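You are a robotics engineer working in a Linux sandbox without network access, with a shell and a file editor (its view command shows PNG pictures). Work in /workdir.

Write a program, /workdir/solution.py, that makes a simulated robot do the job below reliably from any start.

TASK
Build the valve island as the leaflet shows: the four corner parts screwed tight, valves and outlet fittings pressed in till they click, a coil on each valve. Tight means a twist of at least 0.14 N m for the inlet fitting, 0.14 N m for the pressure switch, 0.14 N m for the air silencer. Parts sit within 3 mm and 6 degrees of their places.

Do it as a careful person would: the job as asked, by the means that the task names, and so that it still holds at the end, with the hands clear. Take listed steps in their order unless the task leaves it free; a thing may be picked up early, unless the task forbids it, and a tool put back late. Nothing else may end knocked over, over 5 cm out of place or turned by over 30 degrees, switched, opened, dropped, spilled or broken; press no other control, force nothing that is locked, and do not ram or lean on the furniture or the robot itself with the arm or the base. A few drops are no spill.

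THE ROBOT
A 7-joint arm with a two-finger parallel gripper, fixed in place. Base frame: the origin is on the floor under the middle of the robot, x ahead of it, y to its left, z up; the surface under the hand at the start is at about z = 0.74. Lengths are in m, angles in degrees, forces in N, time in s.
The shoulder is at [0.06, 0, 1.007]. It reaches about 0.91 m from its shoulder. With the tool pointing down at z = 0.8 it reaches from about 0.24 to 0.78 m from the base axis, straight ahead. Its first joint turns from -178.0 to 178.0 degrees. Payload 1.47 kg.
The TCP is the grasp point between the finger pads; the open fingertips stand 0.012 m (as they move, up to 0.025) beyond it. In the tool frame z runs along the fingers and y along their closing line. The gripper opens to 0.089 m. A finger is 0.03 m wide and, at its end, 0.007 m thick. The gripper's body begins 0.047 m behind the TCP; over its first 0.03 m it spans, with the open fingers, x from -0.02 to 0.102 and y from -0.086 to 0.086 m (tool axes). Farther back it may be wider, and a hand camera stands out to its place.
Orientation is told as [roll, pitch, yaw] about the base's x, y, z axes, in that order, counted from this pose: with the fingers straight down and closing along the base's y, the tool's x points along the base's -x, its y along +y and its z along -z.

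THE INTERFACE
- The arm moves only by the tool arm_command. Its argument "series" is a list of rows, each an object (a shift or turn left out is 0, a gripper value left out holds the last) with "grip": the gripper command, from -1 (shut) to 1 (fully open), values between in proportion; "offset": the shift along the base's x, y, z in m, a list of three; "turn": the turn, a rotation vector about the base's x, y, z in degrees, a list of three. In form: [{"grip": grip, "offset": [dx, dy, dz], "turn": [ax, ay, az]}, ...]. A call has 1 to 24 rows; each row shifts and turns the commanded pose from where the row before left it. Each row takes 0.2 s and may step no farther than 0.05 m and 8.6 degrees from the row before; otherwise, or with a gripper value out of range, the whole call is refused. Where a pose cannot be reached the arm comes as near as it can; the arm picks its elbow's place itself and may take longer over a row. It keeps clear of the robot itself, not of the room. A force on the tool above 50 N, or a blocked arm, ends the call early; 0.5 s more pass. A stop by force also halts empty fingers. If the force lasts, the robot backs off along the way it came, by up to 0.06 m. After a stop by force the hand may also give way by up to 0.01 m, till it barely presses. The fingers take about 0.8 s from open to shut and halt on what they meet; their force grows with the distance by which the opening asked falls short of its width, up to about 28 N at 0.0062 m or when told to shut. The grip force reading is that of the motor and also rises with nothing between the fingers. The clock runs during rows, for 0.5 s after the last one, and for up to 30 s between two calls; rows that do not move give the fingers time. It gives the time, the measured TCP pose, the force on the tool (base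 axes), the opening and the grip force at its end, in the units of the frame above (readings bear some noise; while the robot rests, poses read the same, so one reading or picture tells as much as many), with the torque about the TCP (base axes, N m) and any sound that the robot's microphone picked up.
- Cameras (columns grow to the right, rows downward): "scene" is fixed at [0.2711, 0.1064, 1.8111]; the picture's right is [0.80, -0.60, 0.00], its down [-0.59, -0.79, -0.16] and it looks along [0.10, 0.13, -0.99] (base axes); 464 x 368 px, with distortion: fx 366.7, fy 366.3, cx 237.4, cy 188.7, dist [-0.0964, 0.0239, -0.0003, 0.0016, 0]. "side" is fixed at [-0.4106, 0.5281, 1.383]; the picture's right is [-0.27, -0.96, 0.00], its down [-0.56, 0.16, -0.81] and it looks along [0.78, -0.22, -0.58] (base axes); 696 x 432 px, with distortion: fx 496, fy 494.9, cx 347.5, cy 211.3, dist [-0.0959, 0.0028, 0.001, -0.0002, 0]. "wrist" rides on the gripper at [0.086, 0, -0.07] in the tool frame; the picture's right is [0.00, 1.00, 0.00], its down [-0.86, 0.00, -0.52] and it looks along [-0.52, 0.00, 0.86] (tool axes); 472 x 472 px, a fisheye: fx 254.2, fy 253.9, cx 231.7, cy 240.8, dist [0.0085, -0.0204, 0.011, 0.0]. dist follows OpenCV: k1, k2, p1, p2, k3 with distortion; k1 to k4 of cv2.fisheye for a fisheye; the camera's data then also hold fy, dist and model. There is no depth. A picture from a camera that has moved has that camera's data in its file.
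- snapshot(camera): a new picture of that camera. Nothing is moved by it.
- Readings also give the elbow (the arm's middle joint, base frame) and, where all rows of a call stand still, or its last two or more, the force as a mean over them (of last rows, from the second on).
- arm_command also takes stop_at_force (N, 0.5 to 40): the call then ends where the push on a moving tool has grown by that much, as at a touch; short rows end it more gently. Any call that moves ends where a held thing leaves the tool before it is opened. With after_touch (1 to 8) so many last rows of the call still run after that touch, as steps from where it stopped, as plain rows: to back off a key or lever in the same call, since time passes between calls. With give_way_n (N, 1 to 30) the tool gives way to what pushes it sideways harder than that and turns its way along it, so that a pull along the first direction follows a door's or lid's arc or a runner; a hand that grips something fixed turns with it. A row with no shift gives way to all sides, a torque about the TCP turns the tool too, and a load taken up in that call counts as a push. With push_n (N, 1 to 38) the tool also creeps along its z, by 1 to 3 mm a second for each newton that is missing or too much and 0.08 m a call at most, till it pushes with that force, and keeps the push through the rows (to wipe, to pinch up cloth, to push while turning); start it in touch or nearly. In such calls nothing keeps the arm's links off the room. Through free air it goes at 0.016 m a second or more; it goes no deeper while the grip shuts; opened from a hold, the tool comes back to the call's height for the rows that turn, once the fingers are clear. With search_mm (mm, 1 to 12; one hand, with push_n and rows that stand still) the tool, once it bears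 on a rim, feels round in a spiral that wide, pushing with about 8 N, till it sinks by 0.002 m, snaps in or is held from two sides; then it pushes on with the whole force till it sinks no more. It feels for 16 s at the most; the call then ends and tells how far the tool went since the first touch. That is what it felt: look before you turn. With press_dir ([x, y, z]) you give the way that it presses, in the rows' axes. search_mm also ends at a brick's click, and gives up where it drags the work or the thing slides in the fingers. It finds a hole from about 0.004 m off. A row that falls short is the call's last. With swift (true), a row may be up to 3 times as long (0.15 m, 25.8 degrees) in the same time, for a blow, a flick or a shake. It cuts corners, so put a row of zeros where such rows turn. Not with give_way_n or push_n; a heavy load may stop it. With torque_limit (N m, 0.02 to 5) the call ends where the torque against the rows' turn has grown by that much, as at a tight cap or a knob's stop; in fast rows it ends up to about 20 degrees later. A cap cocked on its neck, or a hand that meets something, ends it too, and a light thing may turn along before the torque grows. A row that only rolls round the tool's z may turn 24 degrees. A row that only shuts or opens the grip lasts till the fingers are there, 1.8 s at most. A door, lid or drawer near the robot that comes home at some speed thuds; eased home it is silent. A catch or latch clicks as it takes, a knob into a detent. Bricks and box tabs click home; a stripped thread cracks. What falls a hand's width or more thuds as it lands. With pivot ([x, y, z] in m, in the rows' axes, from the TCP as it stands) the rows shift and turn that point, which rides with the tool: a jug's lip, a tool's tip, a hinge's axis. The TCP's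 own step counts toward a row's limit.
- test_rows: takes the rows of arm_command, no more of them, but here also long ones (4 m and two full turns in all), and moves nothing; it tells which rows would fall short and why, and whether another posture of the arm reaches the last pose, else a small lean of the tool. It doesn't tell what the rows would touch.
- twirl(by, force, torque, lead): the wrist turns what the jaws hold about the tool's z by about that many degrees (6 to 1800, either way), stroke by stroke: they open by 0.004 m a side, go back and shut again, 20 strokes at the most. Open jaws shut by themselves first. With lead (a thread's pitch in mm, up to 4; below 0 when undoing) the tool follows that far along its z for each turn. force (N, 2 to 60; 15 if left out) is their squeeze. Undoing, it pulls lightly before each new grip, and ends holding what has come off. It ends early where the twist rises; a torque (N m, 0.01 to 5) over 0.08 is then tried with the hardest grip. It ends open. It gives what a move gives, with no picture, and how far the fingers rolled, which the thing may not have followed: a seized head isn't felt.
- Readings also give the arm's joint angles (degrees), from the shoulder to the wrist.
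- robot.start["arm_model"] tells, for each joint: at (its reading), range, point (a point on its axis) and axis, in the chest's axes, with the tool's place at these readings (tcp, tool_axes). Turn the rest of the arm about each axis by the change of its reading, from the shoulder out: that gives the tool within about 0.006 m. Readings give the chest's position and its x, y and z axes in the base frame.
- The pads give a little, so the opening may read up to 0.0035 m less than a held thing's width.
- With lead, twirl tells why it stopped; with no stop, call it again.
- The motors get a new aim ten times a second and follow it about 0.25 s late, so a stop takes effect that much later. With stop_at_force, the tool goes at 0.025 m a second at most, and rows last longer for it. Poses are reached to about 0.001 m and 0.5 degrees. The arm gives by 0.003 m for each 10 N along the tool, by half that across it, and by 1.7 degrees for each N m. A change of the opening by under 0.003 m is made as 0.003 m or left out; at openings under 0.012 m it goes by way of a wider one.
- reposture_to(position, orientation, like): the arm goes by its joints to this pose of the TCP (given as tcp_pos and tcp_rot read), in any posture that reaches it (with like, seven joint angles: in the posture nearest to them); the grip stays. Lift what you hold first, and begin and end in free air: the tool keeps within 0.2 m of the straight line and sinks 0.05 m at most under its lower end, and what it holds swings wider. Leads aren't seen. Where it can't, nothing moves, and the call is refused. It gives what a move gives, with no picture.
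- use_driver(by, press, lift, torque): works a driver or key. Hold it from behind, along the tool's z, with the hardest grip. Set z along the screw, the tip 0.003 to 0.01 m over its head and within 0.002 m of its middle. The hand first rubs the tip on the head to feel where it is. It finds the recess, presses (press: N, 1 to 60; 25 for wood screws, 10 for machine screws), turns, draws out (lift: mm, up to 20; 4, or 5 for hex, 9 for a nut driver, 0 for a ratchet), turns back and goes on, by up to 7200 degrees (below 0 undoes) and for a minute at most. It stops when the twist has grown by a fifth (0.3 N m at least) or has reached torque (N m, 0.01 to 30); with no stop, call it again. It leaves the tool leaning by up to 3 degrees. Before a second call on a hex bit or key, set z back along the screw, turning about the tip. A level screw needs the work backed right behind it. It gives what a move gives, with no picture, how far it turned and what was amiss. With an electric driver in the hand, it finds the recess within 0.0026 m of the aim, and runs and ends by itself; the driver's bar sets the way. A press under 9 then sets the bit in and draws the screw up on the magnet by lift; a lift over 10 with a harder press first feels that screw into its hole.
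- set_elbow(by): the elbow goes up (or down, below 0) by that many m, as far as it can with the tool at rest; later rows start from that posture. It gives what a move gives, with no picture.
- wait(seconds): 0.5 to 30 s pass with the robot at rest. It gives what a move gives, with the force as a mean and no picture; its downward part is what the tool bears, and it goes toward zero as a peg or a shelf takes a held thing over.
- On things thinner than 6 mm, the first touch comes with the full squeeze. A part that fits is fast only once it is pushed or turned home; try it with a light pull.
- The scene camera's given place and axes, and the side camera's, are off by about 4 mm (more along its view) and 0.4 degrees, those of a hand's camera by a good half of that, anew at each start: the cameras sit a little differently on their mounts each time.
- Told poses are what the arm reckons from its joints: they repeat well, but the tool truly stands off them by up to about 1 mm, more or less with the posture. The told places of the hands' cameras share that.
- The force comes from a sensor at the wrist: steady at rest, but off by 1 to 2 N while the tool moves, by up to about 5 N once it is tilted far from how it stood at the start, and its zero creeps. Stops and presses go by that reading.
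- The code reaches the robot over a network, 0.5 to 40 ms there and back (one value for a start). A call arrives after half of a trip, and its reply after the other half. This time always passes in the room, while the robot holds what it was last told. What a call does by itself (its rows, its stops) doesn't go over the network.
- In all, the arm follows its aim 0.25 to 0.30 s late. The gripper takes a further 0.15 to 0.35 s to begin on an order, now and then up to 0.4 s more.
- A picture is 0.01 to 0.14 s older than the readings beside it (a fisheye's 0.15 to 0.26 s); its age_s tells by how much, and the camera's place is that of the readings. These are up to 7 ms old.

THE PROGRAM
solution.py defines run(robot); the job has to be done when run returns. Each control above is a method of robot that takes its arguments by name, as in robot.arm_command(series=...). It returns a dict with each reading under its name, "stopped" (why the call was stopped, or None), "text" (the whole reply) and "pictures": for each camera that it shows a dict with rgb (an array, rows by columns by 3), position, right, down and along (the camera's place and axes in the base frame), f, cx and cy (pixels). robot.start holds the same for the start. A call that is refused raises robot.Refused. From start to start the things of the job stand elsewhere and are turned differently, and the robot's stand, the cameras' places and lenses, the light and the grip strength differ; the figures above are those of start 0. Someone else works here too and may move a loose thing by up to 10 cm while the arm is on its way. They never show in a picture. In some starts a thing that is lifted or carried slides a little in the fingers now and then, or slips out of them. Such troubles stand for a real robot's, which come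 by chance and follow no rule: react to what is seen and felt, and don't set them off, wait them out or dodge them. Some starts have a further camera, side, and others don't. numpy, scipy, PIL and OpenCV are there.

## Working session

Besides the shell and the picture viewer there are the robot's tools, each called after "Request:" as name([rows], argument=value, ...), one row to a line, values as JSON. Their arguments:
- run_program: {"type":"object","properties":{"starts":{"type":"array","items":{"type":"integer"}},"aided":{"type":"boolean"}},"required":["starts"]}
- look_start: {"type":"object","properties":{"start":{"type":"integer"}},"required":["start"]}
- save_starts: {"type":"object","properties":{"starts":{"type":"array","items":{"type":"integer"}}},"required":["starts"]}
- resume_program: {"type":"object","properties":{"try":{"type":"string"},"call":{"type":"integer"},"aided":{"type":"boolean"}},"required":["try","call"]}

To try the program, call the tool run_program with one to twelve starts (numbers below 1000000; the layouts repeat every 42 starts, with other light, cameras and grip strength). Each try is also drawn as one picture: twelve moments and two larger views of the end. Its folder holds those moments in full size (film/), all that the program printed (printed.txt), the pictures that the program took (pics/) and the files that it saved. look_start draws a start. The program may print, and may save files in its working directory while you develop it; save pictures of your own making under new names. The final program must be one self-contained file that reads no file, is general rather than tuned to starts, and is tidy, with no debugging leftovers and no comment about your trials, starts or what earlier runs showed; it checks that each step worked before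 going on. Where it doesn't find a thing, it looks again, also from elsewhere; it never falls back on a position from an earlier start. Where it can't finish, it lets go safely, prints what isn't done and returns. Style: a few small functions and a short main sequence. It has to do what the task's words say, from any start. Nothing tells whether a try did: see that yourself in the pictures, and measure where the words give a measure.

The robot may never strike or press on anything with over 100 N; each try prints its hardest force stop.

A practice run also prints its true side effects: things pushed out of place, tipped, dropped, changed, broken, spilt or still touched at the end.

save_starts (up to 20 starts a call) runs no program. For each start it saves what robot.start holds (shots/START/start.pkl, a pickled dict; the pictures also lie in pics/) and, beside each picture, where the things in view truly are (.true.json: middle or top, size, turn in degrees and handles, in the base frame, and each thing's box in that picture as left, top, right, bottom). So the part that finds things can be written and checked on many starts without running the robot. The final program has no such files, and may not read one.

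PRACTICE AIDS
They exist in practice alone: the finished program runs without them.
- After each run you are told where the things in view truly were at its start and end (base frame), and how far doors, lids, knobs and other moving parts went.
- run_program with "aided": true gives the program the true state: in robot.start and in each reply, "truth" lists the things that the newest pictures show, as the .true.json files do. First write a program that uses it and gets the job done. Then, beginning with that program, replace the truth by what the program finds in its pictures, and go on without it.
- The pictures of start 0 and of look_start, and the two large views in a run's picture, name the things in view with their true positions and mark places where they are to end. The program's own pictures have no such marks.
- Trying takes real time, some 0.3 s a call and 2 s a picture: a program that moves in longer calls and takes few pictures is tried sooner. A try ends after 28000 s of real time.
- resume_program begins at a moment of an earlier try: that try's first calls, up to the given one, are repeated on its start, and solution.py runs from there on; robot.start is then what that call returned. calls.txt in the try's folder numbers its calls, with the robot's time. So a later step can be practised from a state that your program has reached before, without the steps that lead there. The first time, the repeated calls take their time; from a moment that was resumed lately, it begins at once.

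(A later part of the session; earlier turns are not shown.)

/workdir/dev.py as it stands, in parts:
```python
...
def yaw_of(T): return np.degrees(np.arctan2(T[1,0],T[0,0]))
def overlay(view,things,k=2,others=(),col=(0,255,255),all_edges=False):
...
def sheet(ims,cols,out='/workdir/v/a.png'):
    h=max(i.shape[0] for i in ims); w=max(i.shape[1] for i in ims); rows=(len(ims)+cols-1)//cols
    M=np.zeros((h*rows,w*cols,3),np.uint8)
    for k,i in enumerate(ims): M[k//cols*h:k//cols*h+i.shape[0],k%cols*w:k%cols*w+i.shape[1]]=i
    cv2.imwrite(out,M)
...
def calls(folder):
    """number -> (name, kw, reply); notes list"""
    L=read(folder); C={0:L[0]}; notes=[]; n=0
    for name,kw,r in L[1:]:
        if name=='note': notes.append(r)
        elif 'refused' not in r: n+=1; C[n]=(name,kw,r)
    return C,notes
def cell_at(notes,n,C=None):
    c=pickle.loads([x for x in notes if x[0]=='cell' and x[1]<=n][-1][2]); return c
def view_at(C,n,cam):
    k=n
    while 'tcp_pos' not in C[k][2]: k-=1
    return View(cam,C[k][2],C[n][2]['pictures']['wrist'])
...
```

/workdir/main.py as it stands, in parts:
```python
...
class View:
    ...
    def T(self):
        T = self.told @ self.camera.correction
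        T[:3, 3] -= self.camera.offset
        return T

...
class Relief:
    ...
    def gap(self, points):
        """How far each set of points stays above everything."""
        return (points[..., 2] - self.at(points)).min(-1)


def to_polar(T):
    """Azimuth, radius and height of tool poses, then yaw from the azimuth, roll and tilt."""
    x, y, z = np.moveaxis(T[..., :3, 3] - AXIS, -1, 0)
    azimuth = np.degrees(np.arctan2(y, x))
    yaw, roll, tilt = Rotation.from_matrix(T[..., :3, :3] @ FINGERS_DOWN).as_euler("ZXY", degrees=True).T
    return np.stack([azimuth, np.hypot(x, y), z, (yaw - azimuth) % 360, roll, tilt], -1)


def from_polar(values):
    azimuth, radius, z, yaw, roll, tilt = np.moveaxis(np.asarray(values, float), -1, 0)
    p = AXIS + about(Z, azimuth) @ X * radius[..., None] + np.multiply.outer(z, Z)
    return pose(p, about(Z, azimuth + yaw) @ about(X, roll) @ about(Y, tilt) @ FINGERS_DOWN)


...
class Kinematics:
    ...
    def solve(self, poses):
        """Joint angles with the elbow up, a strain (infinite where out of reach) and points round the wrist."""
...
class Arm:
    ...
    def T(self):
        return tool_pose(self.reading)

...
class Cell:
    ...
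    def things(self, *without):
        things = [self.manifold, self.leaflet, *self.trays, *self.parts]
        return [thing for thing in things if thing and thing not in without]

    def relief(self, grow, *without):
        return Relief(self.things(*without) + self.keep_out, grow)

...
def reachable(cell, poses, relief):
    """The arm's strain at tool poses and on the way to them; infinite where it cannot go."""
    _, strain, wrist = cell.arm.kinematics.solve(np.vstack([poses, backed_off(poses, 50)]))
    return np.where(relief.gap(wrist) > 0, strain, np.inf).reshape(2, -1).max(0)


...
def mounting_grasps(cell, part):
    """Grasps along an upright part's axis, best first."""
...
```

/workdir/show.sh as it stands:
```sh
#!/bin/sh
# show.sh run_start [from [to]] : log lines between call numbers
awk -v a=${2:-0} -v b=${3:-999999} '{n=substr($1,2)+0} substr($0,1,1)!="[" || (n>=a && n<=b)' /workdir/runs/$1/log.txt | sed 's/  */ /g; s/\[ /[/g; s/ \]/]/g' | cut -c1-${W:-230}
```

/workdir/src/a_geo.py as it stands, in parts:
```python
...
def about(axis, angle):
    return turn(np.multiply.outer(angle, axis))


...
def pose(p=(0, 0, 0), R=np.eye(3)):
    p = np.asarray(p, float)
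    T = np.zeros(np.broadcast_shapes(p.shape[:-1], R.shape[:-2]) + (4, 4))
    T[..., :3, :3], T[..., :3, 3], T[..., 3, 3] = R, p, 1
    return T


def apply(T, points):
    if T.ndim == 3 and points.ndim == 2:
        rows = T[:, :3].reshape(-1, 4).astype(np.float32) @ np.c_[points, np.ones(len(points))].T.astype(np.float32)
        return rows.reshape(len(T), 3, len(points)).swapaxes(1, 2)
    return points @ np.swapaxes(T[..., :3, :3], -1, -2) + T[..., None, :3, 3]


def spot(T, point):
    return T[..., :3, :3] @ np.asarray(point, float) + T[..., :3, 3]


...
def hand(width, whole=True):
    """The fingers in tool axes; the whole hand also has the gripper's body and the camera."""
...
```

```bash
cd /workdir && cat src/b_view.py src/c_find.py
```

```text
# ---------------------------------------------------------------- pictures


def tool_pose(reading):
    R = Rotation.from_euler("xyz", reading["tcp_rot"], degrees=True).as_matrix() @ FINGERS_DOWN
    return pose(np.array(reading["tcp_pos"]) * 1000, R)


MOUNT = pose([85.7, 0, -70.3], np.array([[0, -0.8558, -0.5173], [1, 0, 0], [0, -0.5173, 0.8558]]))


class Camera:
    """The wrist camera: its lens, the errors of its told pose and its white balance."""

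    def __init__(self, data):
        self.focal, self.centre = np.array([data["f"], data["fy"]]), np.array([data["cx"], data["cy"]])
        self.bend = np.r_[data["dist"][::-1], 1]
        self.offsets, self.offset, self.correction, self.white = [], np.zeros(3), np.eye(4), np.full(3, 180.0)


class View:
    """One wrist picture with the pose at which it was taken."""

    def __init__(self, camera, reading, data):
        self.camera, self.raw = camera, data["rgb"]
        self.told = pose(np.array(data["position"]) * 1000, np.array([data["right"], data["down"], data["along"]]).T)
        camera.offsets.append((self.told - tool_pose(reading) @ MOUNT)[:3, 3])
        camera.offset = np.mean(camera.offsets[:8], 0)
        self.hand = Thing("hand", pose(-camera.offset) @ self.told @ np.linalg.inv(MOUNT), hand(round(reading["width"] * 1000), False))
        self.rgb = cv2.GaussianBlur(self.raw.astype(np.float32), (0, 0), 0.6)

    @property
    def T(self):
        T = self.told @ self.camera.correction
        T[:3, 3] -= self.camera.offset
        return T

    @property
    def eye(self):
        return self.T[:3, 3]

    def project(self, points):
        T = self.T
        q = (points - T[:3, 3]) @ T[:3, :3]
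        r = np.hypot(q[..., 0], q[..., 1]) + 1e-9
        angle = np.minimum(np.arctan2(r, q[..., 2]), 1.3)
        scale = angle * np.polyval(self.camera.bend, angle * angle) / r
        return q[..., :2] * scale[..., None] * self.camera.focal + self.camera.centre

    def rays(self, pixels):
        xy = (pixels - self.camera.centre) / self.camera.focal
        r = np.linalg.norm(xy, axis=-1, keepdims=True)
        angle = r / np.polyval(self.camera.bend, r * r)
        return np.concatenate([unit(xy) * np.sin(angle), np.cos(angle)], -1) @ self.T[:3, :3].T

    def shows(self, pixels):
        """Whether pixels lie in the lens's circle and above the gripper's body."""
        u, v = pixels[..., 0], pixels[..., 1]
        return (u > 3) & (u < 468) & (v > 3) & (v < 385) & (np.linalg.norm(pixels - self.camera.centre, axis=-1) < 265)

    def sample(self, pixels):
        return np.stack([map_coordinates(self.rgb[..., c], [pixels[..., 1], pixels[..., 0]], order=1, mode="nearest")
                         for c in range(3)], -1) / self.camera.white


def match_edges(thing, view, others, reach, pieces=None):
    """Looks for the thing's edges within reach pixels of where they should show.

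    Gives the model points, the pixels found, the edge normals and the weights of the matches."""
    eye = view.eye
    local, tangent, piece = thing.shape.edges(spot(np.linalg.inv(thing.T), eye))
    rays = apply(thing.T, local) - eye
    distance = np.linalg.norm(rays, axis=1)
    aside = unit(np.cross(tangent @ thing.T[:3, :3].T, rays)) * distance[:, None] / 450
    pairs = np.vstack([rays + aside, rays - aside])
    depth, hit, colour = cast([thing, view.hand, *others], eye, pairs)
    colour = thing.shape.lit(thing.T, apply(np.linalg.inv(thing.T), eye + pairs * np.minimum(depth, 9)[:, None]), colour)
    depth, hit, colour = (a.reshape(2, -1) for a in (depth, hit, colour))
    pixel = view.project(eye + rays)
    change = PALETTE[colour[0]] - PALETTE[colour[1]]
    tinted = np.isin(colour, NEUTRAL, invert=True).any(0)
    usable = ((hit == piece).any(0) & ((depth.min(0) - 1) * distance > -5) & view.shows(pixel)
              & (np.linalg.norm(change, axis=1) > 0.2) & (colour != NAMES.index("hand")).all(0)
              & (tinted | (colour != STEEL).all(0)))
    if pieces is not None:
        usable &= np.isin(piece, pieces)
    local, pixel, change = local[usable], pixel[usable], change[usable]
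    normal = unit(view.project(eye + (rays + aside)[usable]) - pixel)
    steps = np.arange(-np.ceil(reach) - 1, np.ceil(reach) + 1.1, 0.5)
    profile = np.einsum("nsc,nc->ns", view.sample(pixel[:, None] + steps[:, None] * normal[:, None]), unit(change))
    slope, steps = profile[:, 2:] - profile[:, :-2], steps[1:-1]
    left, middle, right = slope[:, :-2], slope[:, 1:-1], slope[:, 2:]
    peaks = np.where((middle >= left) & (middle >= right), np.maximum(middle, 0), 0)
    best = np.arange(len(peaks)), (peaks * np.exp(-(steps[1:-1] / reach) ** 2)).argmax(1)
    shift = steps[1:-1][best[1]] + np.clip((right - left)[best] / (4 * (2 * middle - left - right)[best] + 1e-9), -0.25, 0.25)
    weight = np.clip(peaks[best] / np.linalg.norm(change, axis=1) / 0.12, 0, 1) ** 2
    return local, pixel + shift[:, None] * normal, normal, weight


def misfit(T, views, matches):
    """Distances in pixels between the model's edges and the matched ones."""
    return np.concatenate([np.sum((view.project(apply(T, local)) - pixel) * normal, 1)
                           for view, (local, pixel, normal, _) in zip(views, matches)])


def nudged(T, step, centre=(0, 0, 0), axes=np.eye(3)):
    """A pose shifted by step[:3] and turned by step[3:] about one of its points."""
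    R = turn(step[..., 3:] @ axes.T) @ T[..., :3, :3]
    return pose(spot(T, centre) + step[..., :3] @ axes.T - R @ np.asarray(centre, float), R)


def fit(thing, views, others, freedom, reaches=(4, 2, 1.5), pieces=None, axes=np.eye(3), camera=None):
    """Moves the thing onto its edges in the views, within the given six spreads; a camera is calibrated along with it.

    Gives the share of the expected edges that were found."""
    start, centre, mount = thing.T, thing.shape.middle, camera and camera.correction
    freedom = np.r_[freedom, [2, 2, 2, 0.3, 0.3, 0.3] if camera else []]
    free = np.flatnonzero(freedom)
    values = np.zeros(len(free))

    def errors(values):
        step = np.zeros(12)
        step[free] = values * freedom[free]
        thing.T = nudged(start, step[:6], centre, axes)
        if camera:
            camera.correction = nudged(mount, step[6:])
        return misfit(thing.T, views, matches)

    for reach in reaches:
        matches = [match_edges(thing, view, others, reach, pieces) for view in views]
        weight = np.concatenate([m[3] for m in matches])
        if len(weight) < 8:
            return 0.0
        for _ in range(4):
            error = errors(values)
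            slopes = np.stack([(errors(values + 1e-3 * e) - error) / 1e-3 for e in np.eye(len(free))], 1)
            pull = slopes.T * weight / (1 + (error / (0.3 * reach)) ** 2) ** 2
            values = values - np.linalg.solve(pull @ slopes + np.eye(len(free)), pull @ error + values)
        error = errors(values)
    return float(np.mean(weight * np.exp(-error ** 2)))


def climb(score, poses, spreads, centre=(0, 0, 0), keep=8, rounds=6, tries=30):
    """Improves the best of many poses by ever smaller random steps. Gives poses and scores, best first."""
    values = np.concatenate([score(poses[i:i + 4000]) for i in range(0, len(poses), 4000)])
    best = np.argsort(-values)[:keep]
    poses, random = poses[best], np.random.default_rng(0)
    for k in range(rounds):
        steps = random.normal(size=(tries, 6)) * spreads * 0.7 ** k
        steps[0] = 0
        trials = nudged(poses[:, None], steps, centre)
        values = score(trials.reshape(-1, 4, 4)).reshape(len(poses), tries)
        poses = trials[np.arange(len(poses)), values.argmax(1)]
    order = np.argsort(-values.max(1))
    return poses[order], values.max(1)[order]


# ---------------------------------------------------------------- finding the manifold, the trays and the leaflet


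def outline_score(kind, views, band=7):
    """Scores poses by how much brighter the picture is just inside the thing's top edge than just outside it."""
    shape = SHAPES[kind]
    (a, b, c), centre = shape.half[0], shape.centre[0]
    side = np.repeat([X, Y, -X, -Y], 6, 0)
    rim = centre + c * Z + (side + np.cross(Z, side) * np.tile(spread(1, 1 / 3), 4)[:, None]) * [a, b, 0]
    points = np.vstack([rim - band * side, rim + (band + c) * side])
    pictures = []
    for view in views:
        light = np.log(cv2.GaussianBlur(view.rgb.mean(2), (0, 0), 1.5) + 9)
        pixels = grid(np.arange(0, 472, 4), np.arange(0, 472, 4))[:, ::-1]
        clear = view.shows(pixels) & (cast([view.hand], view.eye, view.rays(pixels))[1] < 0)
        clear = cv2.erode(clear.reshape(118, 118).astype(np.uint8), np.ones((3, 3))).repeat(4, 0).repeat(4, 1)
        pictures.append(np.where(clear, light, np.nan))

    def score(poses):
        total, seen = 0, 0
        for view, light in zip(views, pictures):
            u, v = np.moveaxis(view.project(apply(poses, points)).round().astype(int).clip(0, 471), -1, 0)
            contrast = (light[v, u][:, :24] - light[v, u][:, 24:]).clip(-0.25, 0.25) * 4
            total, seen = total + np.nan_to_num(contrast), seen + np.isfinite(contrast)
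        return (total / (seen + 0.2)).mean(1)
    return score


def flat_poses(kind, frame, xs, ys, yaws):
    x, y, yaw = grid(xs, ys, yaws).T
    return frame @ pose(np.c_[x, y, 0 * x], about(Z, yaw)) @ RESTING[kind]


SLIDING = (20, 20, 0, 0, 0, 10)
RING_PIECES = range(1, 17)


def colour_score(shape, view):
    """Scores poses by how well the tops of the shape's coloured rods and blocks show in their colours."""
    chosen = np.flatnonzero(np.isin(shape.colour, [*NEUTRAL, NAMES.index("black")], invert=True) & (shape.half[:, 2] > 2))
    tops = shape.centre[chosen] + shape.half[chosen] * Z
    maps = np.array([cv2.GaussianBlur(cv2.dilate(cv2.medianBlur(m, 3), np.ones((5, 5))), (0, 0), 3) for m in likeness(view.rgb / view.camera.white)])

    def score(poses):
        u, v = np.moveaxis(view.project(apply(poses, tops)).round().astype(int).clip(0, 471), -1, 0)
        return maps[shape.colour[chosen], v, u].sum(1) / 255 / (len(chosen) + 4)
    return score


def right_way_round(manifold, view):
    """Whether the rings that should be orange are redder than those that should be blue."""
    circle = about(Z, np.arange(0, 360, 20)) @ X * 8.7
    red, _, blue = view.sample(view.project(apply(manifold.T, np.vstack([circle + [x, y, 0] for _, x, y in RINGS])))).T
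    orange_side, blue_side = np.log((red + 0.05) / (blue + 0.05)).reshape(2, -1).mean(1)
    return orange_side > blue_side


def find_manifold(view, frame, shape):
    """The manifold somewhere round the frame's origin, a bright slab whose rings and mounted parts fit, and its score."""
    span, outline, colours = np.arange(-192, 193, 12), outline_score("manifold", [view]), colour_score(shape, view)
    poses, _ = climb(lambda T: outline(T) + 2 * colours(T), flat_poses("manifold", frame, span, span, np.arange(0, 360, 6)),
                     (6, 6, 0, 0, 0, 3), keep=24)
    tried, found = [], []
    for T in poses:
        if all(np.abs(apply(T, 100 * np.eye(3)) - apply(other, 100 * np.eye(3))).max() > 12 for other in tried):
            thing = Thing("manifold", T, shape)
            fit(thing, [view], [], SLIDING, (6, 3), [0, *range(RING_PIECES.stop, len(shape.half))])
            edges = fit(thing, [view], [], SLIDING, (3, 2, 1.5), range(1, len(shape.half)))
            tried.append(T)
            found.append((thing, edges * right_way_round(thing, view) * (1 + outline(thing.T[None])[0] + 2 * colours(thing.T[None])[0])))
    log("  options", [(float(round(q, 2)), t.T[:2, 3].round().tolist()) for t, q in sorted(found, key=lambda pair: -pair[1])[:3]])  #DEV
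    return max(found, key=lambda pair: pair[1])


def find_slab(kind, views, frame, xs, ys, yaws, others):
    poses, _ = climb(outline_score(kind, views), flat_poses(kind, frame, xs, ys, yaws), (6, 6, 0, 0, 0, 2))
    thing = Thing(kind, poses[0])
    if fit(thing, views, others, SLIDING, (6, 3, 2)) < 0.2:
        raise Trouble(f"a {kind} was not found")
    return thing



# ---------------------------------------------------------------- finding the parts

PIXELS = np.dstack(np.meshgrid(np.arange(472), np.arange(386)))
SUNK = 9
KEY_COLOURS = {"silencer": ["bronze", "brass"], "inlet": ["purple"], "switch": ["teal"], "orange fitting": ["orange"],
               "blue fitting": ["blue"], "green valve": ["green"], "red valve": ["red"], "white valve": ["black", "yellow"],
               "coil": ["black"]}
IMPORTANCE = np.array([{"yellow": 6, "copper": 2, "purple": 2, "steel": 0.6}.get(name, 1) for name in NAMES])


def likeness(rgb):
    """From 0 to 255: how well each pixel suits each of the COLOURS, compared with the one that it suits best."""
    light, scores = np.log(rgb + 0.05).astype(np.float32), []
    for wanted, (shade, hue) in zip(np.log(PALETTE + 0.05), SHADING):
        tint = wanted - wanted.mean() + [1e-6, 0, -1e-6]
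        axes = np.array([np.full(3, 1 / 3), unit(tint), unit(np.cross(tint, [1, 1, 1]))])
        axes /= np.array([[shade], [hue + 0.22 * np.linalg.norm(tint)], [hue]])
        error = light @ axes.T.astype(np.float32) - (axes @ wanted).astype(np.float32)
        scores.append(float(np.log(abs(np.linalg.det(axes)))) - 0.5 * np.einsum("...k,...k", error, error))
    scores = np.array(scores, np.float32)
    scores[PLATE], scores[STEEL] = scores[NEUTRAL].max(0), scores[[STEEL, SHADE]].max(0)
    return (255 * np.exp(np.maximum(scores - np.maximum(scores.max(0), -3), -9))).astype(np.uint8)


def find_table(views, middle):
    """The rectangle round all that has the table's colour."""
    points, votes = middle * [1, 1, 0] + grid(spread(800, 8), spread(800, 8), [TABLE]), 0
    for view in views:
        pixels = view.project(points)
        near = view.shows(pixels) & (np.linalg.norm(points - view.eye, axis=1) < 700)
        votes = votes + near * (likeness(view.sample(pixels))[NAMES.index("table")] - 100.0)
    mask = cv2.morphologyEx((votes > 0).reshape(200, 200).astype(np.uint8), cv2.MORPH_OPEN, np.ones((3, 3)))
    _, labels, stats, _ = cv2.connectedComponentsWithStats(mask)
    largest = labels.ravel() == 1 + stats[1:, cv2.CC_STAT_AREA].argmax()
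    (x, y), (a, b), yaw = cv2.minAreaRect(points[largest, :2].astype(np.float32))
    return Thing("table", pose([x, y, TABLE], about(Z, yaw)), Shape(("table", -20, 0, (a / 2 - 4, b / 2 - 4)), step=40))


class Backdrop:
    """What a view would show of the known things alone: their distance and colour at each pixel."""

    def __init__(self, view, things):
        self.view, self.things = view, things
        self.rays, self.likeness = view.rays(PIXELS).astype(np.float32), likeness(view.rgb[:386] / view.camera.white)
        self.depth, self.colour = np.where(view.shows(PIXELS), np.inf, 0), np.zeros(PIXELS.shape[:2], np.uint8)
        for thing in (view.hand, *things):
            self.add(thing)
        self.depth[np.isinf(self.depth)] = 0

    def add(self, thing):
        pixels = self.view.project(apply(thing.T, thing.shape.hull))
        (u0, v0), (u1, v1) = np.clip([pixels.min(0) - 2, pixels.max(0) + 3], 0, PIXELS[-1, -1] + 1).astype(int)
        for v in range(v0, v1, 48):
            for u in range(u0, u1, 48):
                tile = np.s_[v:min(v + 48, v1), u:min(u + 48, u1)]
                depth, _, colour = (a.reshape(self.depth[tile].shape) for a in cast([thing], self.view.eye, self.rays[tile].reshape(-1, 3)))
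                nearer = depth < self.depth[tile]
                self.depth[tile][nearer] = 0 if thing.kind in ("hand", "leaflet", "aside") else depth[nearer]
                self.colour[tile][nearer] = colour[nearer]

    def gain(self, colour, v, u):
        """From -1 to 1: how much better the colour numbers explain the pixels than the known things do."""
        suited = self.likeness[colour, v, u] / 255
        return suited - np.maximum(self.likeness[self.colour[v, u], v, u] / 255, 0.5 - suited)

    def sights(self, poses, shape):
        toward = np.einsum("ni,nij->nj", self.view.eye - spot(poses, shape.middle), poses[:, :3, :3])
        return (toward @ SIGHTS.T).argmax(1)

    def evidence(self, poses, shape):
        """For each pose of a shape: the area for it less the area against it, the area that can tell, and the share in sight."""
        local, colour, area = (table[self.sights(poses, shape)] for table in shape.skin)
        points, colour = apply(poses, local), shape.lit(poses, local, colour)
        u, v = np.moveaxis(self.view.project(points).round().astype(int).clip(0, PIXELS[-1, -1]), -1, 0)
        shown = np.linalg.norm(points - self.view.eye, axis=-1) < self.depth[v, u] + 1
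        weight = shown * area[:, None] * IMPORTANCE[colour]
        telling = colour != self.colour[v, u]
        return np.array([np.sum(self.gain(colour, v, u) * weight, 1), np.sum(weight * telling, 1), shown.mean(1)])

    def blobs(self, colour):
        """Rays to unexplained spots of a colour that are about as large as a part."""
        mask = (self.gain(NAMES.index(colour), PIXELS[..., 1], PIXELS[..., 0]) > 0.5) & (self.depth > 0) & (self.depth < 450)
        mask = cv2.morphologyEx(mask.astype(np.uint8), cv2.MORPH_OPEN, np.ones((2, 2)))
        _, labels, stats, centres = cv2.connectedComponentsWithStats(mask)
        areas = np.bincount(labels.ravel(), (self.depth.ravel() / self.view.camera.focal[0]) ** 2)
        least = 12 if colour == "yellow" else 45
        return self.view.rays(centres[1:][(areas[1:] > least) & (areas[1:] < 4000)])


@lru_cache(None)
def postures(kind):
    """Turns in which a part may be found; first those in which it rests on a flat top."""
    yaws = about(Z, np.arange(0, 360, 15))[:, None]
    if "valve" in kind:
        resting = yaws @ turn([[0, 0, 0], [90, 0, 0], [-90, 0, 0], [0, 90, 0], [0, -90, 0]])
        return resting.reshape(-1, 3, 3), (yaws @ swing(directions(50)[10:], Z)).reshape(-1, 3, 3)
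    return np.vstack([yaws[:, 0] @ about(Y, 90), about(Y, [0, 180])]), (yaws @ about(Y, [30, 60, 120])).reshape(-1, 3, 3)


def guesses(kind, colour, eye, ray):
    """Poses that would show a part's colour along a ray: the resting ones and the leaning ones."""
    shape, found = SHAPES[kind], []
    for turns, levels in zip(postures(kind), ([0, 16 - SUNK, 16, 27 - SUNK, 27, 60.5], [0])):
        points, colours, _ = (table[(-ray @ turns @ SIGHTS.T).argmax(1)] for table in shape.skin)
        share = (colours == NAMES.index(colour))[..., None] + 1e-6
        anchor = (turns @ (np.sum(points * share, 1) / share.sum(1))[..., None])[..., 0]
        height = TABLE + np.c_[levels] - (turns[:, 2] @ shape.hull.T).min(1) + anchor[:, 2]
        found.append(pose(eye + ray * ((height - eye[2]) / ray[2])[..., None] - anchor, turns).reshape(-1, 4, 4))
    return found


def hovering(poses, shape, ground):
    """How far poses are from resting on the ground; upright parts may also sit in a hole."""
    gap = ground.gap(apply(poses, shape.hull[::5]))
    in_hole = (poses[:, 2, 2] > 0.98) & (poses[:, 2, 3] > TABLE + 4) & (gap < -SUNK / 2)
    return np.abs(gap + SUNK * in_hole)


def quality_of(part, backdrops):
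    gain, area, share = sum(backdrop.evidence(part.T[None], part.shape) for backdrop in backdrops)[:, 0]
    return min(1, gain / (area + 50)) * min(1, share / 0.6)


def settle(kind, resting, leaning, backdrops, ground):
    """The part in that pose near the given ones which explains the pictures best, and its score."""
    shape = SHAPES[kind]
    centre = shape.middle

    def score(poses):
        gain = sum(backdrop.evidence(poses, shape)[0] for backdrop in backdrops) / len(backdrops)
        return gain - 20 * np.clip(hovering(poses, shape, ground) - 1, 0, None)

    off = hovering(resting, shape, ground)
    poses, scores = climb(score, resting[off <= max(2, off.min())], (3, 3, 0, 0, 0, 8), centre, keep=6, rounds=5, tries=20)
    if quality_of(Thing(kind, poses[0]), backdrops) > 0.2:
        others, gains = climb(score, np.vstack([poses[:2], leaning]), (3, 3, 3, 10, 10, 10), centre, keep=6, rounds=7)
        if gains[0] > 1.1 * scores[0] + 15:
            poses, scores = others, gains
    return Thing(kind, poses[0]), scores[0]


def showing(backdrops, point, most=4):
    """The backdrops that give the best sight of a point."""
    found = []
    for backdrop in backdrops:
        u, v = backdrop.view.project(point).round().astype(int).clip(0, PIXELS[-1, -1])
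        distance = np.linalg.norm(point - backdrop.view.eye)
        if backdrop.depth[v, u] > distance - 15:
            found.append((distance, backdrop))
    return [backdrop for _, backdrop in sorted(found, key=lambda pair: pair[0])[:most]]


def candidates(kind, backdrops, ground):
    """Parts of a kind that might explain the unexplained spots, each with its score and the backdrops that show it."""
    found, tried = [], []
    for backdrop in backdrops:
        eye = backdrop.view.eye
        for colour in KEY_COLOURS[kind]:
            for ray in backdrop.blobs(colour):
                if not tried or np.isinf(cast(tried, eye, ray[None])[0][0]):
                    near = showing(backdrops, eye + ray * (TABLE + 25 - eye[2]) / ray[2]) or [backdrop]
                    part, score = settle(kind, *guesses(kind, colour, eye, ray), near, ground)
                    quality = quality_of(part, near)
                    tried += [part] if quality > 0.5 else []
                    found += [(score * quality, part, near)] if quality > 0.25 else []
    return found


def find_parts(wanted, backdrops, ground, table, others, expected=None):
    """Finds as many of the wanted kinds (a list with repeats) as the backdrops leave unexplained."""
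    def rank(option):
        return -option[0] * (2 if expected is not None and np.linalg.norm(option[1].middle - expected) < 15 else 1)

    wanted, found = list(wanted), []
    options = [option for kind in sorted(set(wanted)) for option in candidates(kind, backdrops, ground)]
    for _, part, near in sorted(options, key=rank):
        on_table = (np.abs(spot(np.linalg.inv(table.T), part.middle)) < table.shape.half[0])[:2].all()
        if part.kind in wanted and on_table and quality_of(part, near) > 0.25 and all(overlap(part, o) < 0.2 for o in others + found):
            part.quality = quality_of(part, near)  #DEV
            if refine(part, [backdrop.view for backdrop in near], [*backdrops[0].things, *found], ground) < 0.2:
                continue
            found.append(part)
            wanted.remove(part.kind)
            for backdrop in backdrops if wanted else []:
                backdrop.add(part)
    return found


def overlap(part, other):
    """The share of a part's outside that lies within another part."""
    offsets = np.abs(apply(np.linalg.inv(other.T) @ part.T, part.shape.hull)[:, None] - other.shape.centre)
    return (offsets < other.shape.half).all(2).any(1).mean()


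def at_rest(part, ground):
    """The nearest pose in which the part rests squarely on the ground or in a hole."""
    up = part.T[2, :3]
    rests = np.vstack([X, -X, Y, -Y, Z] if part.family == "valve" else [unit(up * [1, 1, 0]), Z, -Z])
    centre = part.shape.middle
    T = nudged(part.T, np.zeros(6), centre)
    T[:3, :3] = swing(T[:3, :3] @ rests[(rests @ up).argmax()], Z) @ T[:3, :3]
    T[:3, 3] += spot(part.T, centre) - spot(T, centre)
    gap = ground.gap(apply(T, part.shape.hull))
    T[2, 3] -= gap + (SUNK if T[2, 2] > 0.99 and T[2, 3] - gap > TABLE + SUNK and gap < -SUNK / 2 and part.kind != "coil" else 0)
    return T


def leans(part, rest, things, ground):
    """Whether a part's pose is far from any rest, or the part has something beside it to lean on."""
    hull = apply(part.T, part.shape.hull)
    around = ground.at(hull[:, None] + 5 * np.array([X, -X, Y, -Y]))
    neighbours = [apply(other.T, other.shape.hull[::3]) for other in things if other.family in GRIP_ZONE and np.linalg.norm(other.middle - part.middle) < 70]
    return (part.T[2, :3] @ rest[2, :3] < np.cos(np.radians(14)) or np.ptp(around) > 5
            or any(np.linalg.norm(hull[::3, None] - points, axis=2).min() < 4 for points in neighbours))


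def refine(part, views, others, ground):
    """Fits a part to its edges, at rest unless leaning suits them clearly better. Gives the share of edges found."""
    leaning = Thing(part.kind, part.T)
    free = fit(leaning, views, others, (4, 4, 3, 8, 8, 10), (4, 2, 1.5))
    rests = [at_rest(part, ground), at_rest(leaning, ground)]
    rests = [Thing(part.kind, T) for T in rests[:1 + (np.abs(rests[0] - rests[1]).max() > 1)]]
    square, k = max((fit(rest, views, others, (4, 4, 0.3, 0.3, 0.3, 10), (4, 2, 1.5)), k) for k, rest in enumerate(rests))
    part.T = rests[k].T
    if free > 1.15 * square + 0.03 and leans(leaning, part.T, others, ground):
        sunk = -ground.gap(apply(leaning.T, part.shape.hull))
        if sunk > 1 and leaning.T[2, 2] < 0.8:
            toward = unit(views[-1].eye - leaning.middle)
            leaning.T = pose(toward * min(sunk - 0.5, 5)) @ leaning.T
            free = fit(leaning, views, others, (1, 1, 0.2, 1, 1, 3), (2, 1.5))
        part.T = leaning.T if free > 1.15 * square + 0.03 else part.T
    if part.kind == "coil" and part.T[2, 2] < 0:
        part.T = part.T @ pose(22 * Z, about(X, 180))
    part.info = (square, free)  #DEV
    return max(square, free)
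```

```bash
cd /workdir && cat > t4.py <<'EOF'
from dev import *
C,N=calls('runs/017_start1')
c=cell_at(N,307); c.failed=[]
p=[p for p in c.parts if p.kind=='silencer' and p.T[2,2]>0.9][0]
seat=pose([-113,40,-9])
print('manifold',c.manifold.T[:3,3].round(),yaw_of(c.manifold.T),'leaflet',c.leaflet.T[:3,3].round(),yaw_of(c.leaflet.T))
G=mounting_grasps(c,p); print(len(G))
g=G[0]
yaws=np.arange(0,360,15); poses=seat@pose(R=about(Z,yaws)); tools=c.manifold.T@poses@g.T
rel=c.relief(1,p)
print(reachable(c,tools,rel).round(2))
print(rel.gap(apply(tools,hand(round(g.width+5)).hull)).round(1))
for t in c.parts: print(t.kind, spot(np.linalg.inv(c.manifold.T),t.middle).round(), round(t.T[2,2],2))
ims=[overlay(view_at(C,n,c.camera),c.things(),1) for n in C if C[n][0]=='snapshot' and 280<n<308][:12]
sheet(ims,4)
EOF
python t4.py
```

```text
manifold [436.   2. 767.] 28.636168408244554 leaflet [628.  44. 744.] -88.53423492547812
44
[inf inf inf inf inf inf inf inf inf inf inf inf inf inf inf inf inf inf
 inf inf inf inf inf inf]
[15.1 15.1 15.1 15.1 15.1 15.1 15.1 15.1 15.1 15.1 15.1 15.1 15.1 15.1
 15.1 15.1 15.1 15.1 15.1 15.1 15.1 15.1 15.1 15.1]
red valve [ 57. 125. -16.] 0.0
green valve [259. 324.   6.] 1.0
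green valve [ 26. 163.   2.] 0.91
silencer [  24. -419.  -15.] 0.0
switch [  52. -349.  -15.] -0.0
inlet [ -30. -219.    2.] 1.0
silencer [ -81. -296.   16.] 1.0
coil [124. 236.  -0.] 1.0
white valve [205. 217.   6.] 1.0
coil [ 49. 259.   0.] 1.0
coil [169. 318.  -0.] 1.0
blue fitting [-199. -197.   -4.] 1.0
blue fitting [-171. -144.   -4.] 1.0
coil [ 99. 413.   0.] 1.0
blue fitting [-306. -273.  -20.] -0.0
blue fitting [-289. -226.  -20.] -0.0
orange fitting [-118. -172.   -4.] 1.0
orange fitting [-175. -278.   -4.] 1.0
orange fitting [-203. -331.   -4.] 1.0
orange fitting [-146. -225.   -4.] 1.0
```

```bash
cd /workdir && cat >> t4.py <<'EOF'
K=c.arm.kinematics
q,s,w=K.solve(tools); print(q[::4].round(),s[::4], rel.gap(w)[::4]); print(K.limits)
print(to_polar(tools[0]))
for r in range(160,330,20):
    T=from_polar(np.array([[0,r,800,180,0,0]])); q,s,w=K.solve(T); print(r,q.round(),s)
EOF
python t4.py | tail -28; cat runs/017_start1/printed.txt | head -20; ls runs/017_start1
```

```text
blue fitting [-171. -144.   -4.] 1.0
coil [ 99. 413.   0.] 1.0
blue fitting [-306. -273.  -20.] -0.0
blue fitting [-289. -226.  -20.] -0.0
orange fitting [-118. -172.   -4.] 1.0
orange fitting [-175. -278.   -4.] 1.0
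orange fitting [-203. -331.   -4.] 1.0
orange fitting [-146. -225.   -4.] 1.0
[[  -4.  -24.    0.  171.    0.   34.  103.]
 [  -4.  -24.    0.  171.    0.   34.   43.]
 [  -4.  -24.    0.  171.    0.   34.  -17.]
 [  -4.  -24.    0.  171.    0.   34.  -77.]
 [  -4.  -24.    0.  171.    0.   34. -137.]
 [  -4.  -24.    0.  171.    0.   34.  163.]] [inf inf inf inf inf inf] [132.77675063 132.77675063 132.77675063 132.77675063 132.77675063
 132.77675063]
[[-175. -116. -175.   -3. -175.  -95. -175.]
 [ 175.  118.  175.  181.  175.  178.  175.]]
[ -3.72943863 257.94125388 806.97672235  77.36560704   0.
   0.        ]
160 [[  0. -64.   0. 189.   0.  54.   0.]] [inf]
180 [[  0. -51.   0. 186.   0.  45.   0.]] [inf]
200 [[  0. -41.   0. 182.   0.  39.   0.]] [inf]
220 [[  0. -34.   0. 178.   0.  36.   0.]] [inf]
240 [[  0. -27.   0. 174.   0.  33.   0.]] [inf]
260 [[  0. -22.   0. 170.   0.  31.   0.]] [inf]
280 [[  0. -17.   0. 167.   0.  31.   0.]] [1.20628372]
300 [[  0. -13.   0. 163.   0.  30.   0.]] [0.90992462]
320 [[  0.  -9.   0. 159.   0.  30.   0.]] [0.65868997]
Looking round again: no silencer could be stood up.
Looking round again: no silencer could be stood up.
Looking round again: no silencer could be stood up.
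Looking round again: no silencer could be stood up.
Looking round again: no silencer could be stood up.
Looking round again: the part slipped out of the jaws.
Looking round again: the part slipped out of the jaws.
Looking round again: the part slipped out of the jaws.
Not done: silencer, silencer, inlet, switch, orange fitting, orange fitting, orange fitting, orange fitting, green valve, white valve, green valve, red valve, coil, coil, coil, coil, blue fitting, blue fitting, blue fitting, blue fitting
t 4110.6 real 5686 cpu 2034
calls.txt
film
film.png
log.pkl
log.txt
pics
printed.txt
solution.py
```

View /workdir/v/a.png

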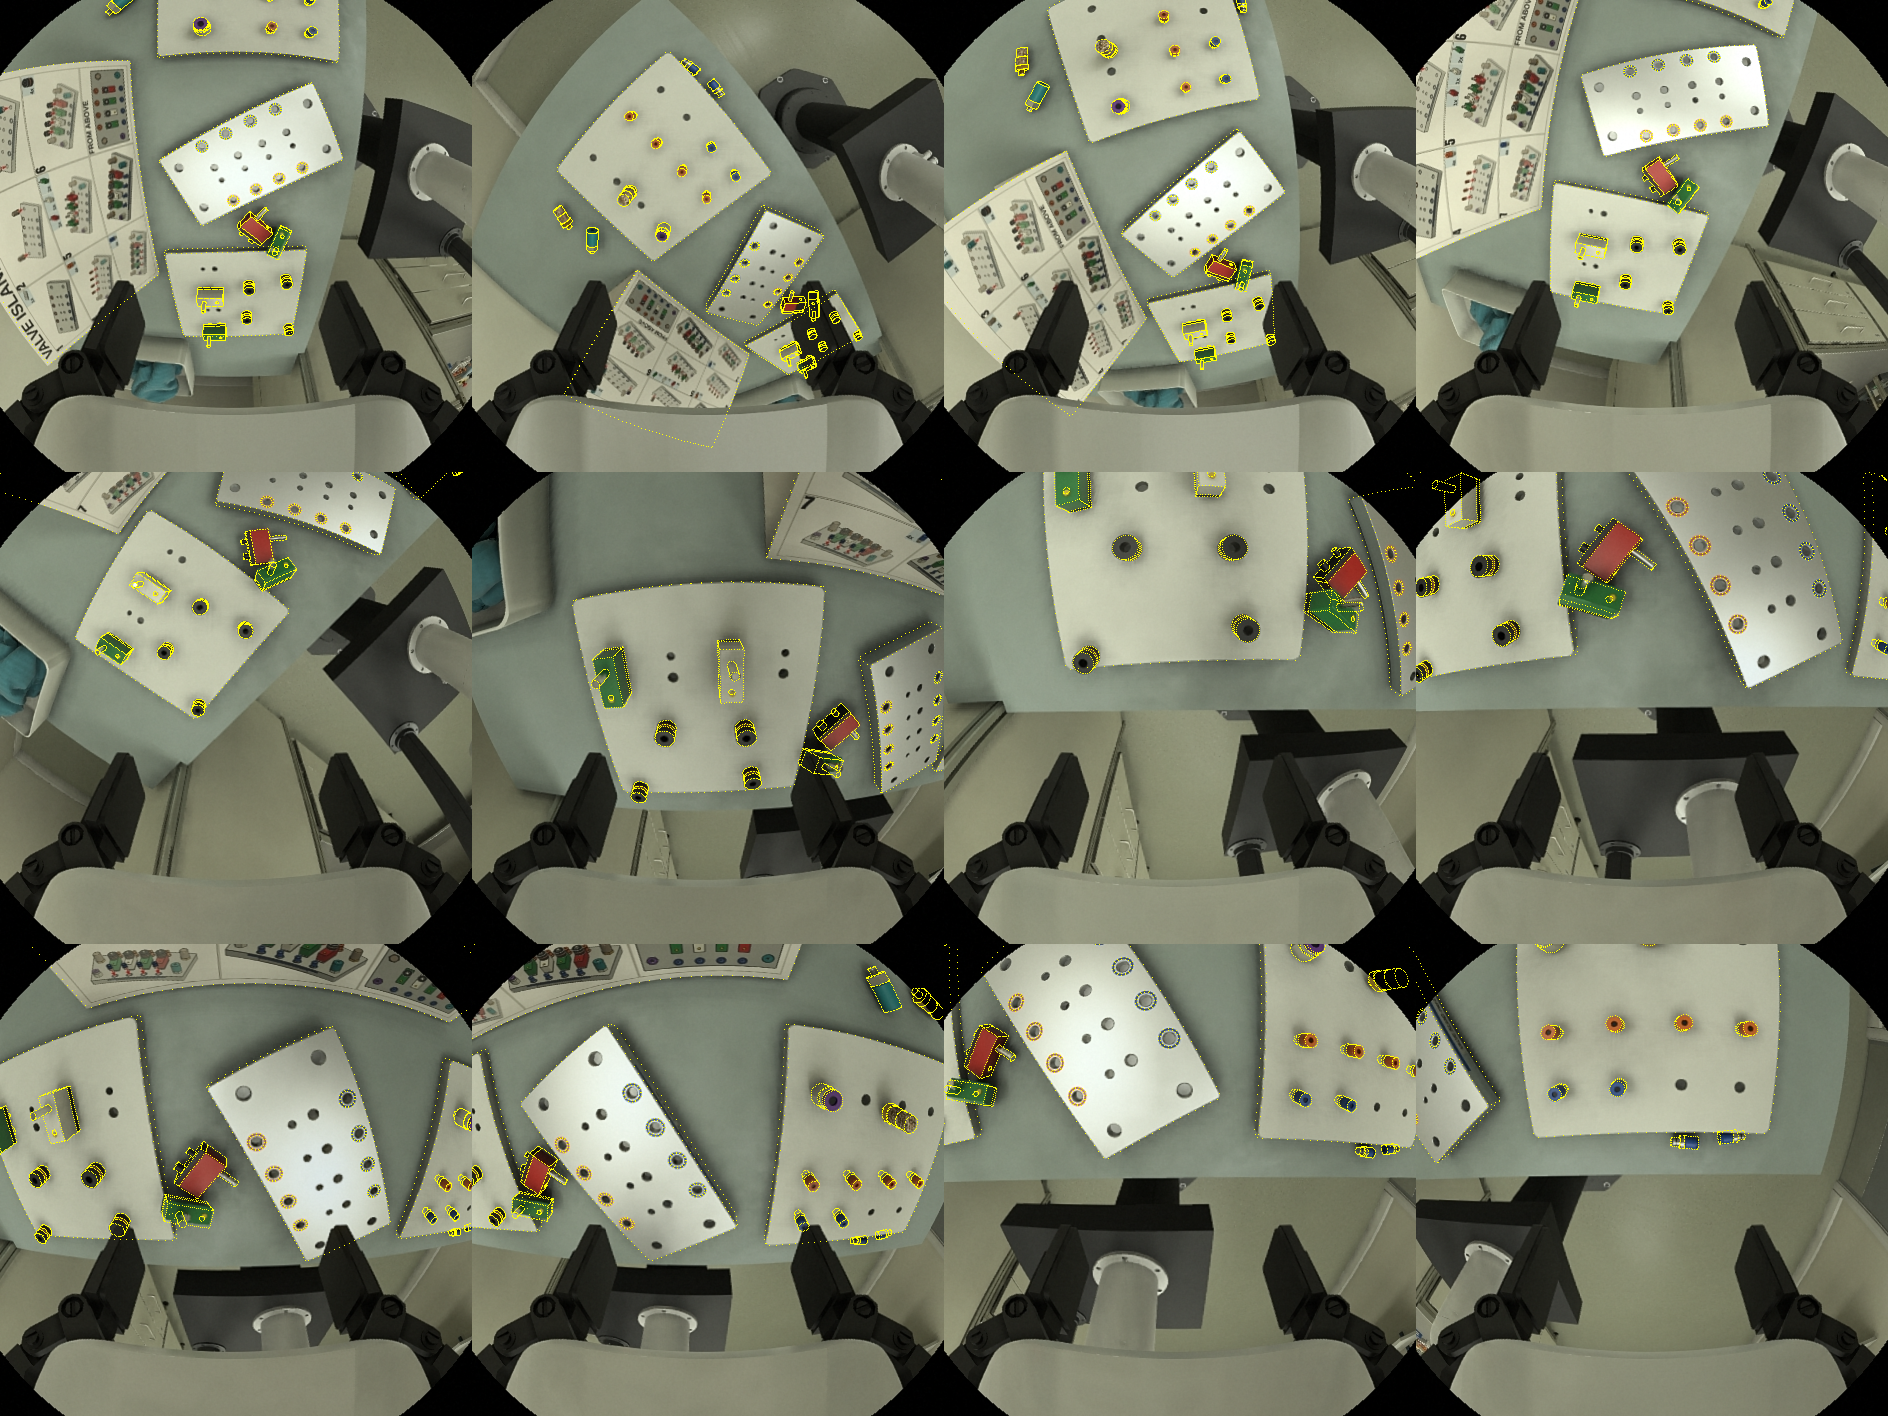

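```bash
cd /workdir && W=200 ./show.sh 017_start3 | grep -nE "TROUBLE|MOUNT" | cut -c1-200;  W=260 ./show.sh 017_start3 | awk '/MOUNT \(.inlet/{f=1} f' | head -60
```

```text
5:[40 58] MOUNT ('silencer', -113, 40, -9)
20:[63 203] MOUNT ('silencer', 113, 40, -9)
25:[74 222] TROUBLE the part slipped out of the jaws
28:[102 261] MOUNT ('silencer', 113, 40, -9)
42:[124 394] MOUNT ('inlet', -113, -40, -9)
128:[362 972] TROUBLE no inlet could be stood up
131:[389 1010] MOUNT ('inlet', -113, -40, -9)
142:[416 1101] TROUBLE the part slipped out of the jaws
146:[446 1141] MOUNT ('inlet', -113, -40, -9)
232:[687 1754] TROUBLE no inlet could be stood up
235:[714 1790] MOUNT ('inlet', -113, -40, -9)
322:[956 2379] TROUBLE no inlet could be stood up
325:[983 2415] MOUNT ('inlet', -113, -40, -9)
330:[993 2459] TROUBLE the part slipped out of the jaws
334:[1023 2497] MOUNT ('inlet', -113, -40, -9)
417:[1256 3076] TROUBLE the part slipped out of the jaws
420:[1284 3115] MOUNT ('inlet', -113, -40, -9)
422:[1288 3148] TROUBLE the inlet is not where it was
426:[1317 3187] MOUNT ('inlet', -113, -40, -9)
431:[1328 3239] TROUBLE the part slipped out of the jaws
[124 394] MOUNT ('inlet', -113, -40, -9)
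[124 394] plan inlet [620. -226. 752.] up -0.0 cost 0.45 True 36 [-21. 605. 772. 256. -0. -30.] -> [-27. 544. 785. 287. -0. 60.]
[128 405] seen inlet [609. -244.2 752.1] up -0.0 moved 2.1 keep True q [0.62 0.63] [0.69 0.76] [0.7 0.72]
[132 413] grip 25.3 for 23.9 short 0 F [0.38 0.44 0.79]
[133 413] held off [-0.19 0.05 -0.78]
[136 418] in hand 0.38 0.68 first [-0. 0.1 -1.3] slid [-0. -0.1 2.1] -0.3
[136 418] SLID
[138 422] set down [0. -0.5 0.1] F [0.2 0.2 1.2]
[141 427] plan inlet [547. -230. 778.] up 1.0 cost 0.02 True 36 [-25. 539. 793. 165. -0. 0.] -> [-25. 539. 793. 185. -0. -0.]
[146 456] seen inlet [547.6 -228.3 756.1] up 1.0 moved 1.7 keep True q [0.7 0.71] [0.77 0.84] [0.77 0.85]
[150 464] grip 25.3 for 23.9 short 0 F [0.6 0.42 1.23]
[151 464] held off [-0.13 -0.19 0.38]
[154 468] in hand 0.67 0.7 first [-0. 0. 1.4] slid [-0. 0. 0.1] 0.6
[156 472] set down [-0. -0.3 0.4] F [0.6 0.1 1.2]
[159 476] plan inlet [547. -230. 778.] up 1.0 cost 0.01 True 36 [-25. 539. 793. 80. -0. 0.] -> [-25. 538. 793. 180. 0. -0.]
[163 499] seen inlet [547.2 -229.8 756.] up 1.0 moved 0.1 keep True q [0.65 0.65] [0.74 0.83] [0.73 0.81]
[167 508] grip 23.6 for 23.8 short 0 F [0.36 0.41 0.81]
[168 508] held off [0.05 0.19 -0.35]
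[171 513] in hand 0.53 0.71 first [-0. -0.1 1.1] slid [-0. -0.1 0.1] 1.8
[173 518] set down [-0.3 -0. 0.2] F [0.7 0.3 1.]
[176 522] plan inlet [547. -229. 778.] up 1.0 cost 0.02 True 36 [-25. 539. 793. 165. 0. 0.] -> [-25. 539. 793. 185. 0. -0.]
[180 544] seen inlet [547.1 -228.8 756.1] up 1.0 moved 0.8 keep True q [0.72 0.73] [0.75 0.75] [0.75 0.76]
[184 552] grip 25.3 for 23.9 short 0 F [0.53 0.28 0.96]
[185 552] held off [0.15 -0.32 -0.2]
[188 555] in hand 0.54 0.6 first [-0. -0.1 0.9] slid [-0. -0.1 0.1] 1.2
[190 560] set down [-0.2 0.1 -0.1] F [0.3 0.3 1.1]
[193 564] plan inlet [547. -229. 778.] up 1.0 cost 0.01 True 36 [-25. 539. 793. 110. 0. -0.] -> [-25. 539. 793. 190. -0. -0.]
[197 588] seen inlet [547.5 -229.2 756.] up 1.0 moved 0.7 keep True q [0.65 0.67] [0.77 0.83] [0.76 0.85]
[201 596] grip 24.9 for 23.8 short 0 F [0.29 0.26 0.76]
[202 596] held off [0.31 -0.23 -0.01]
[205 602] in hand 0.64 0.65 first [-0. -0.1 0.7] slid [-0. 0. -0.] 2.6
[207 605] set down [0.6 -0.3 -0.2] F [0.5 0.4 0.9]
[210 610] plan inlet [548. -230. 778.] up 1.0 cost 0.02 True 36 [-25. 540. 793. 190. -0. 0.] -> [-25. 538. 793. 290. -0. 0.]
[214 631] seen inlet [547.7 -229.2 756.1] up 1.0 moved 0.4 keep True q [0.67 0.62] [0.8 0.89] [0.8 0.89]
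[218 639] grip 24.9 for 23.8 short 0 F [0.23 0.25 1.13]
[219 639] held off [0.6 0. -0.21]
[222 645] in hand 0.7 0.7 first [-0. 0. 1.] slid [0. -0. 0.1] -0.2
[224 649] set down [-0.1 -0.5 0.2] F [0. 0.6 1.2]
[227 654] plan inlet [547. -230. 778.] up 1.0 cost 0.01 True 36 [-25. 539. 793. 200. -0. 0.] -> [-25. 539. 793. 180. -0. -0.]
[231 676] seen inlet [546.9 -229.7 756.1] up 1.0 moved 0.3 keep True q [0.65 0.67] [0.78 0.88] [0.79 0.89]
[235 684] grip 23.6 for 23.8 short 0 F [-0.18 0.38 0.86]
[236 684] held off [0.17 0.33 0.17]
[239 688] in hand 0.67 0.66 first [-0. -0. 1.3] slid [-0. -0. 0.1] 0.5
[241 692] set down [-0.2 -0.4 0.2] F [0.1 0.2 1.2]
[244 697] plan inlet [547. -230. 778.] up 1.0 cost 0.01 True 36 [-25. 539. 793. 105. -0. 0.] -> [-25. 539. 793. 185. 0. -0.]
[248 718] seen inlet [547.9 -229.9 756.] up 1.0 moved 1.0 keep True q [0.66 0.64] [0.68 0.76] [0.68 0.73]
[252 726] grip 25.3 for 23.9 short 0 F [0.18 0.64 1.03]
[253 726] held off [-0.21 -0.03 -0.16]
[256 732] in hand 0.65 0.64 first [-0. 0. 1.1] slid [-0. 0. -0.] 1.1
[258 736] set down [0.2 0.3 -0.2] F [0.2 0.6 1.1]
[261 740] plan inlet [547. -229. 778.] up 1.0 cost 0.02 True 36 [-25. 539. 792. 155. 0. -0.] -> [-25. 539. 792. 175. 0. -0.]
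[265 757] seen inlet [547.9 -229.4 756.] up 1.0 moved 0.4 keep True q [0.62 0.74] [0.76 0.75] [0.75 0.76]
[269 764] grip 22.0 for 23.7 short 0 F [0.15 0.64 1.19]
[270 764] held off [0.5 -0.78 0.16]
[273 768] in hand 0.67 0.72 first [-0. -0.1 1.1] slid [-0. 0. -0.] 1.5
[275 772] set down [0.2 -0.1 -0.3] F [0.3 0.9 1.2]
[278 777] plan inlet [547. -230. 778.] up 1.0 cost 0.01 True 36 [-25. 539. 793. 205. -0. 0.] -> [-25. 539. 793. 185. 0. -0.]
[282 793] seen inlet [546.9 -229.8 756.] up 1.0 moved 0.7 keep True q [0.68 0.67] [0.77 0.84] [0.81 0.87]
[286 800] grip 25.3 for 23.9 short 0 F [0.21 0.81 1.16]
[287 800] held off [0.55 0.11 0.06]
```

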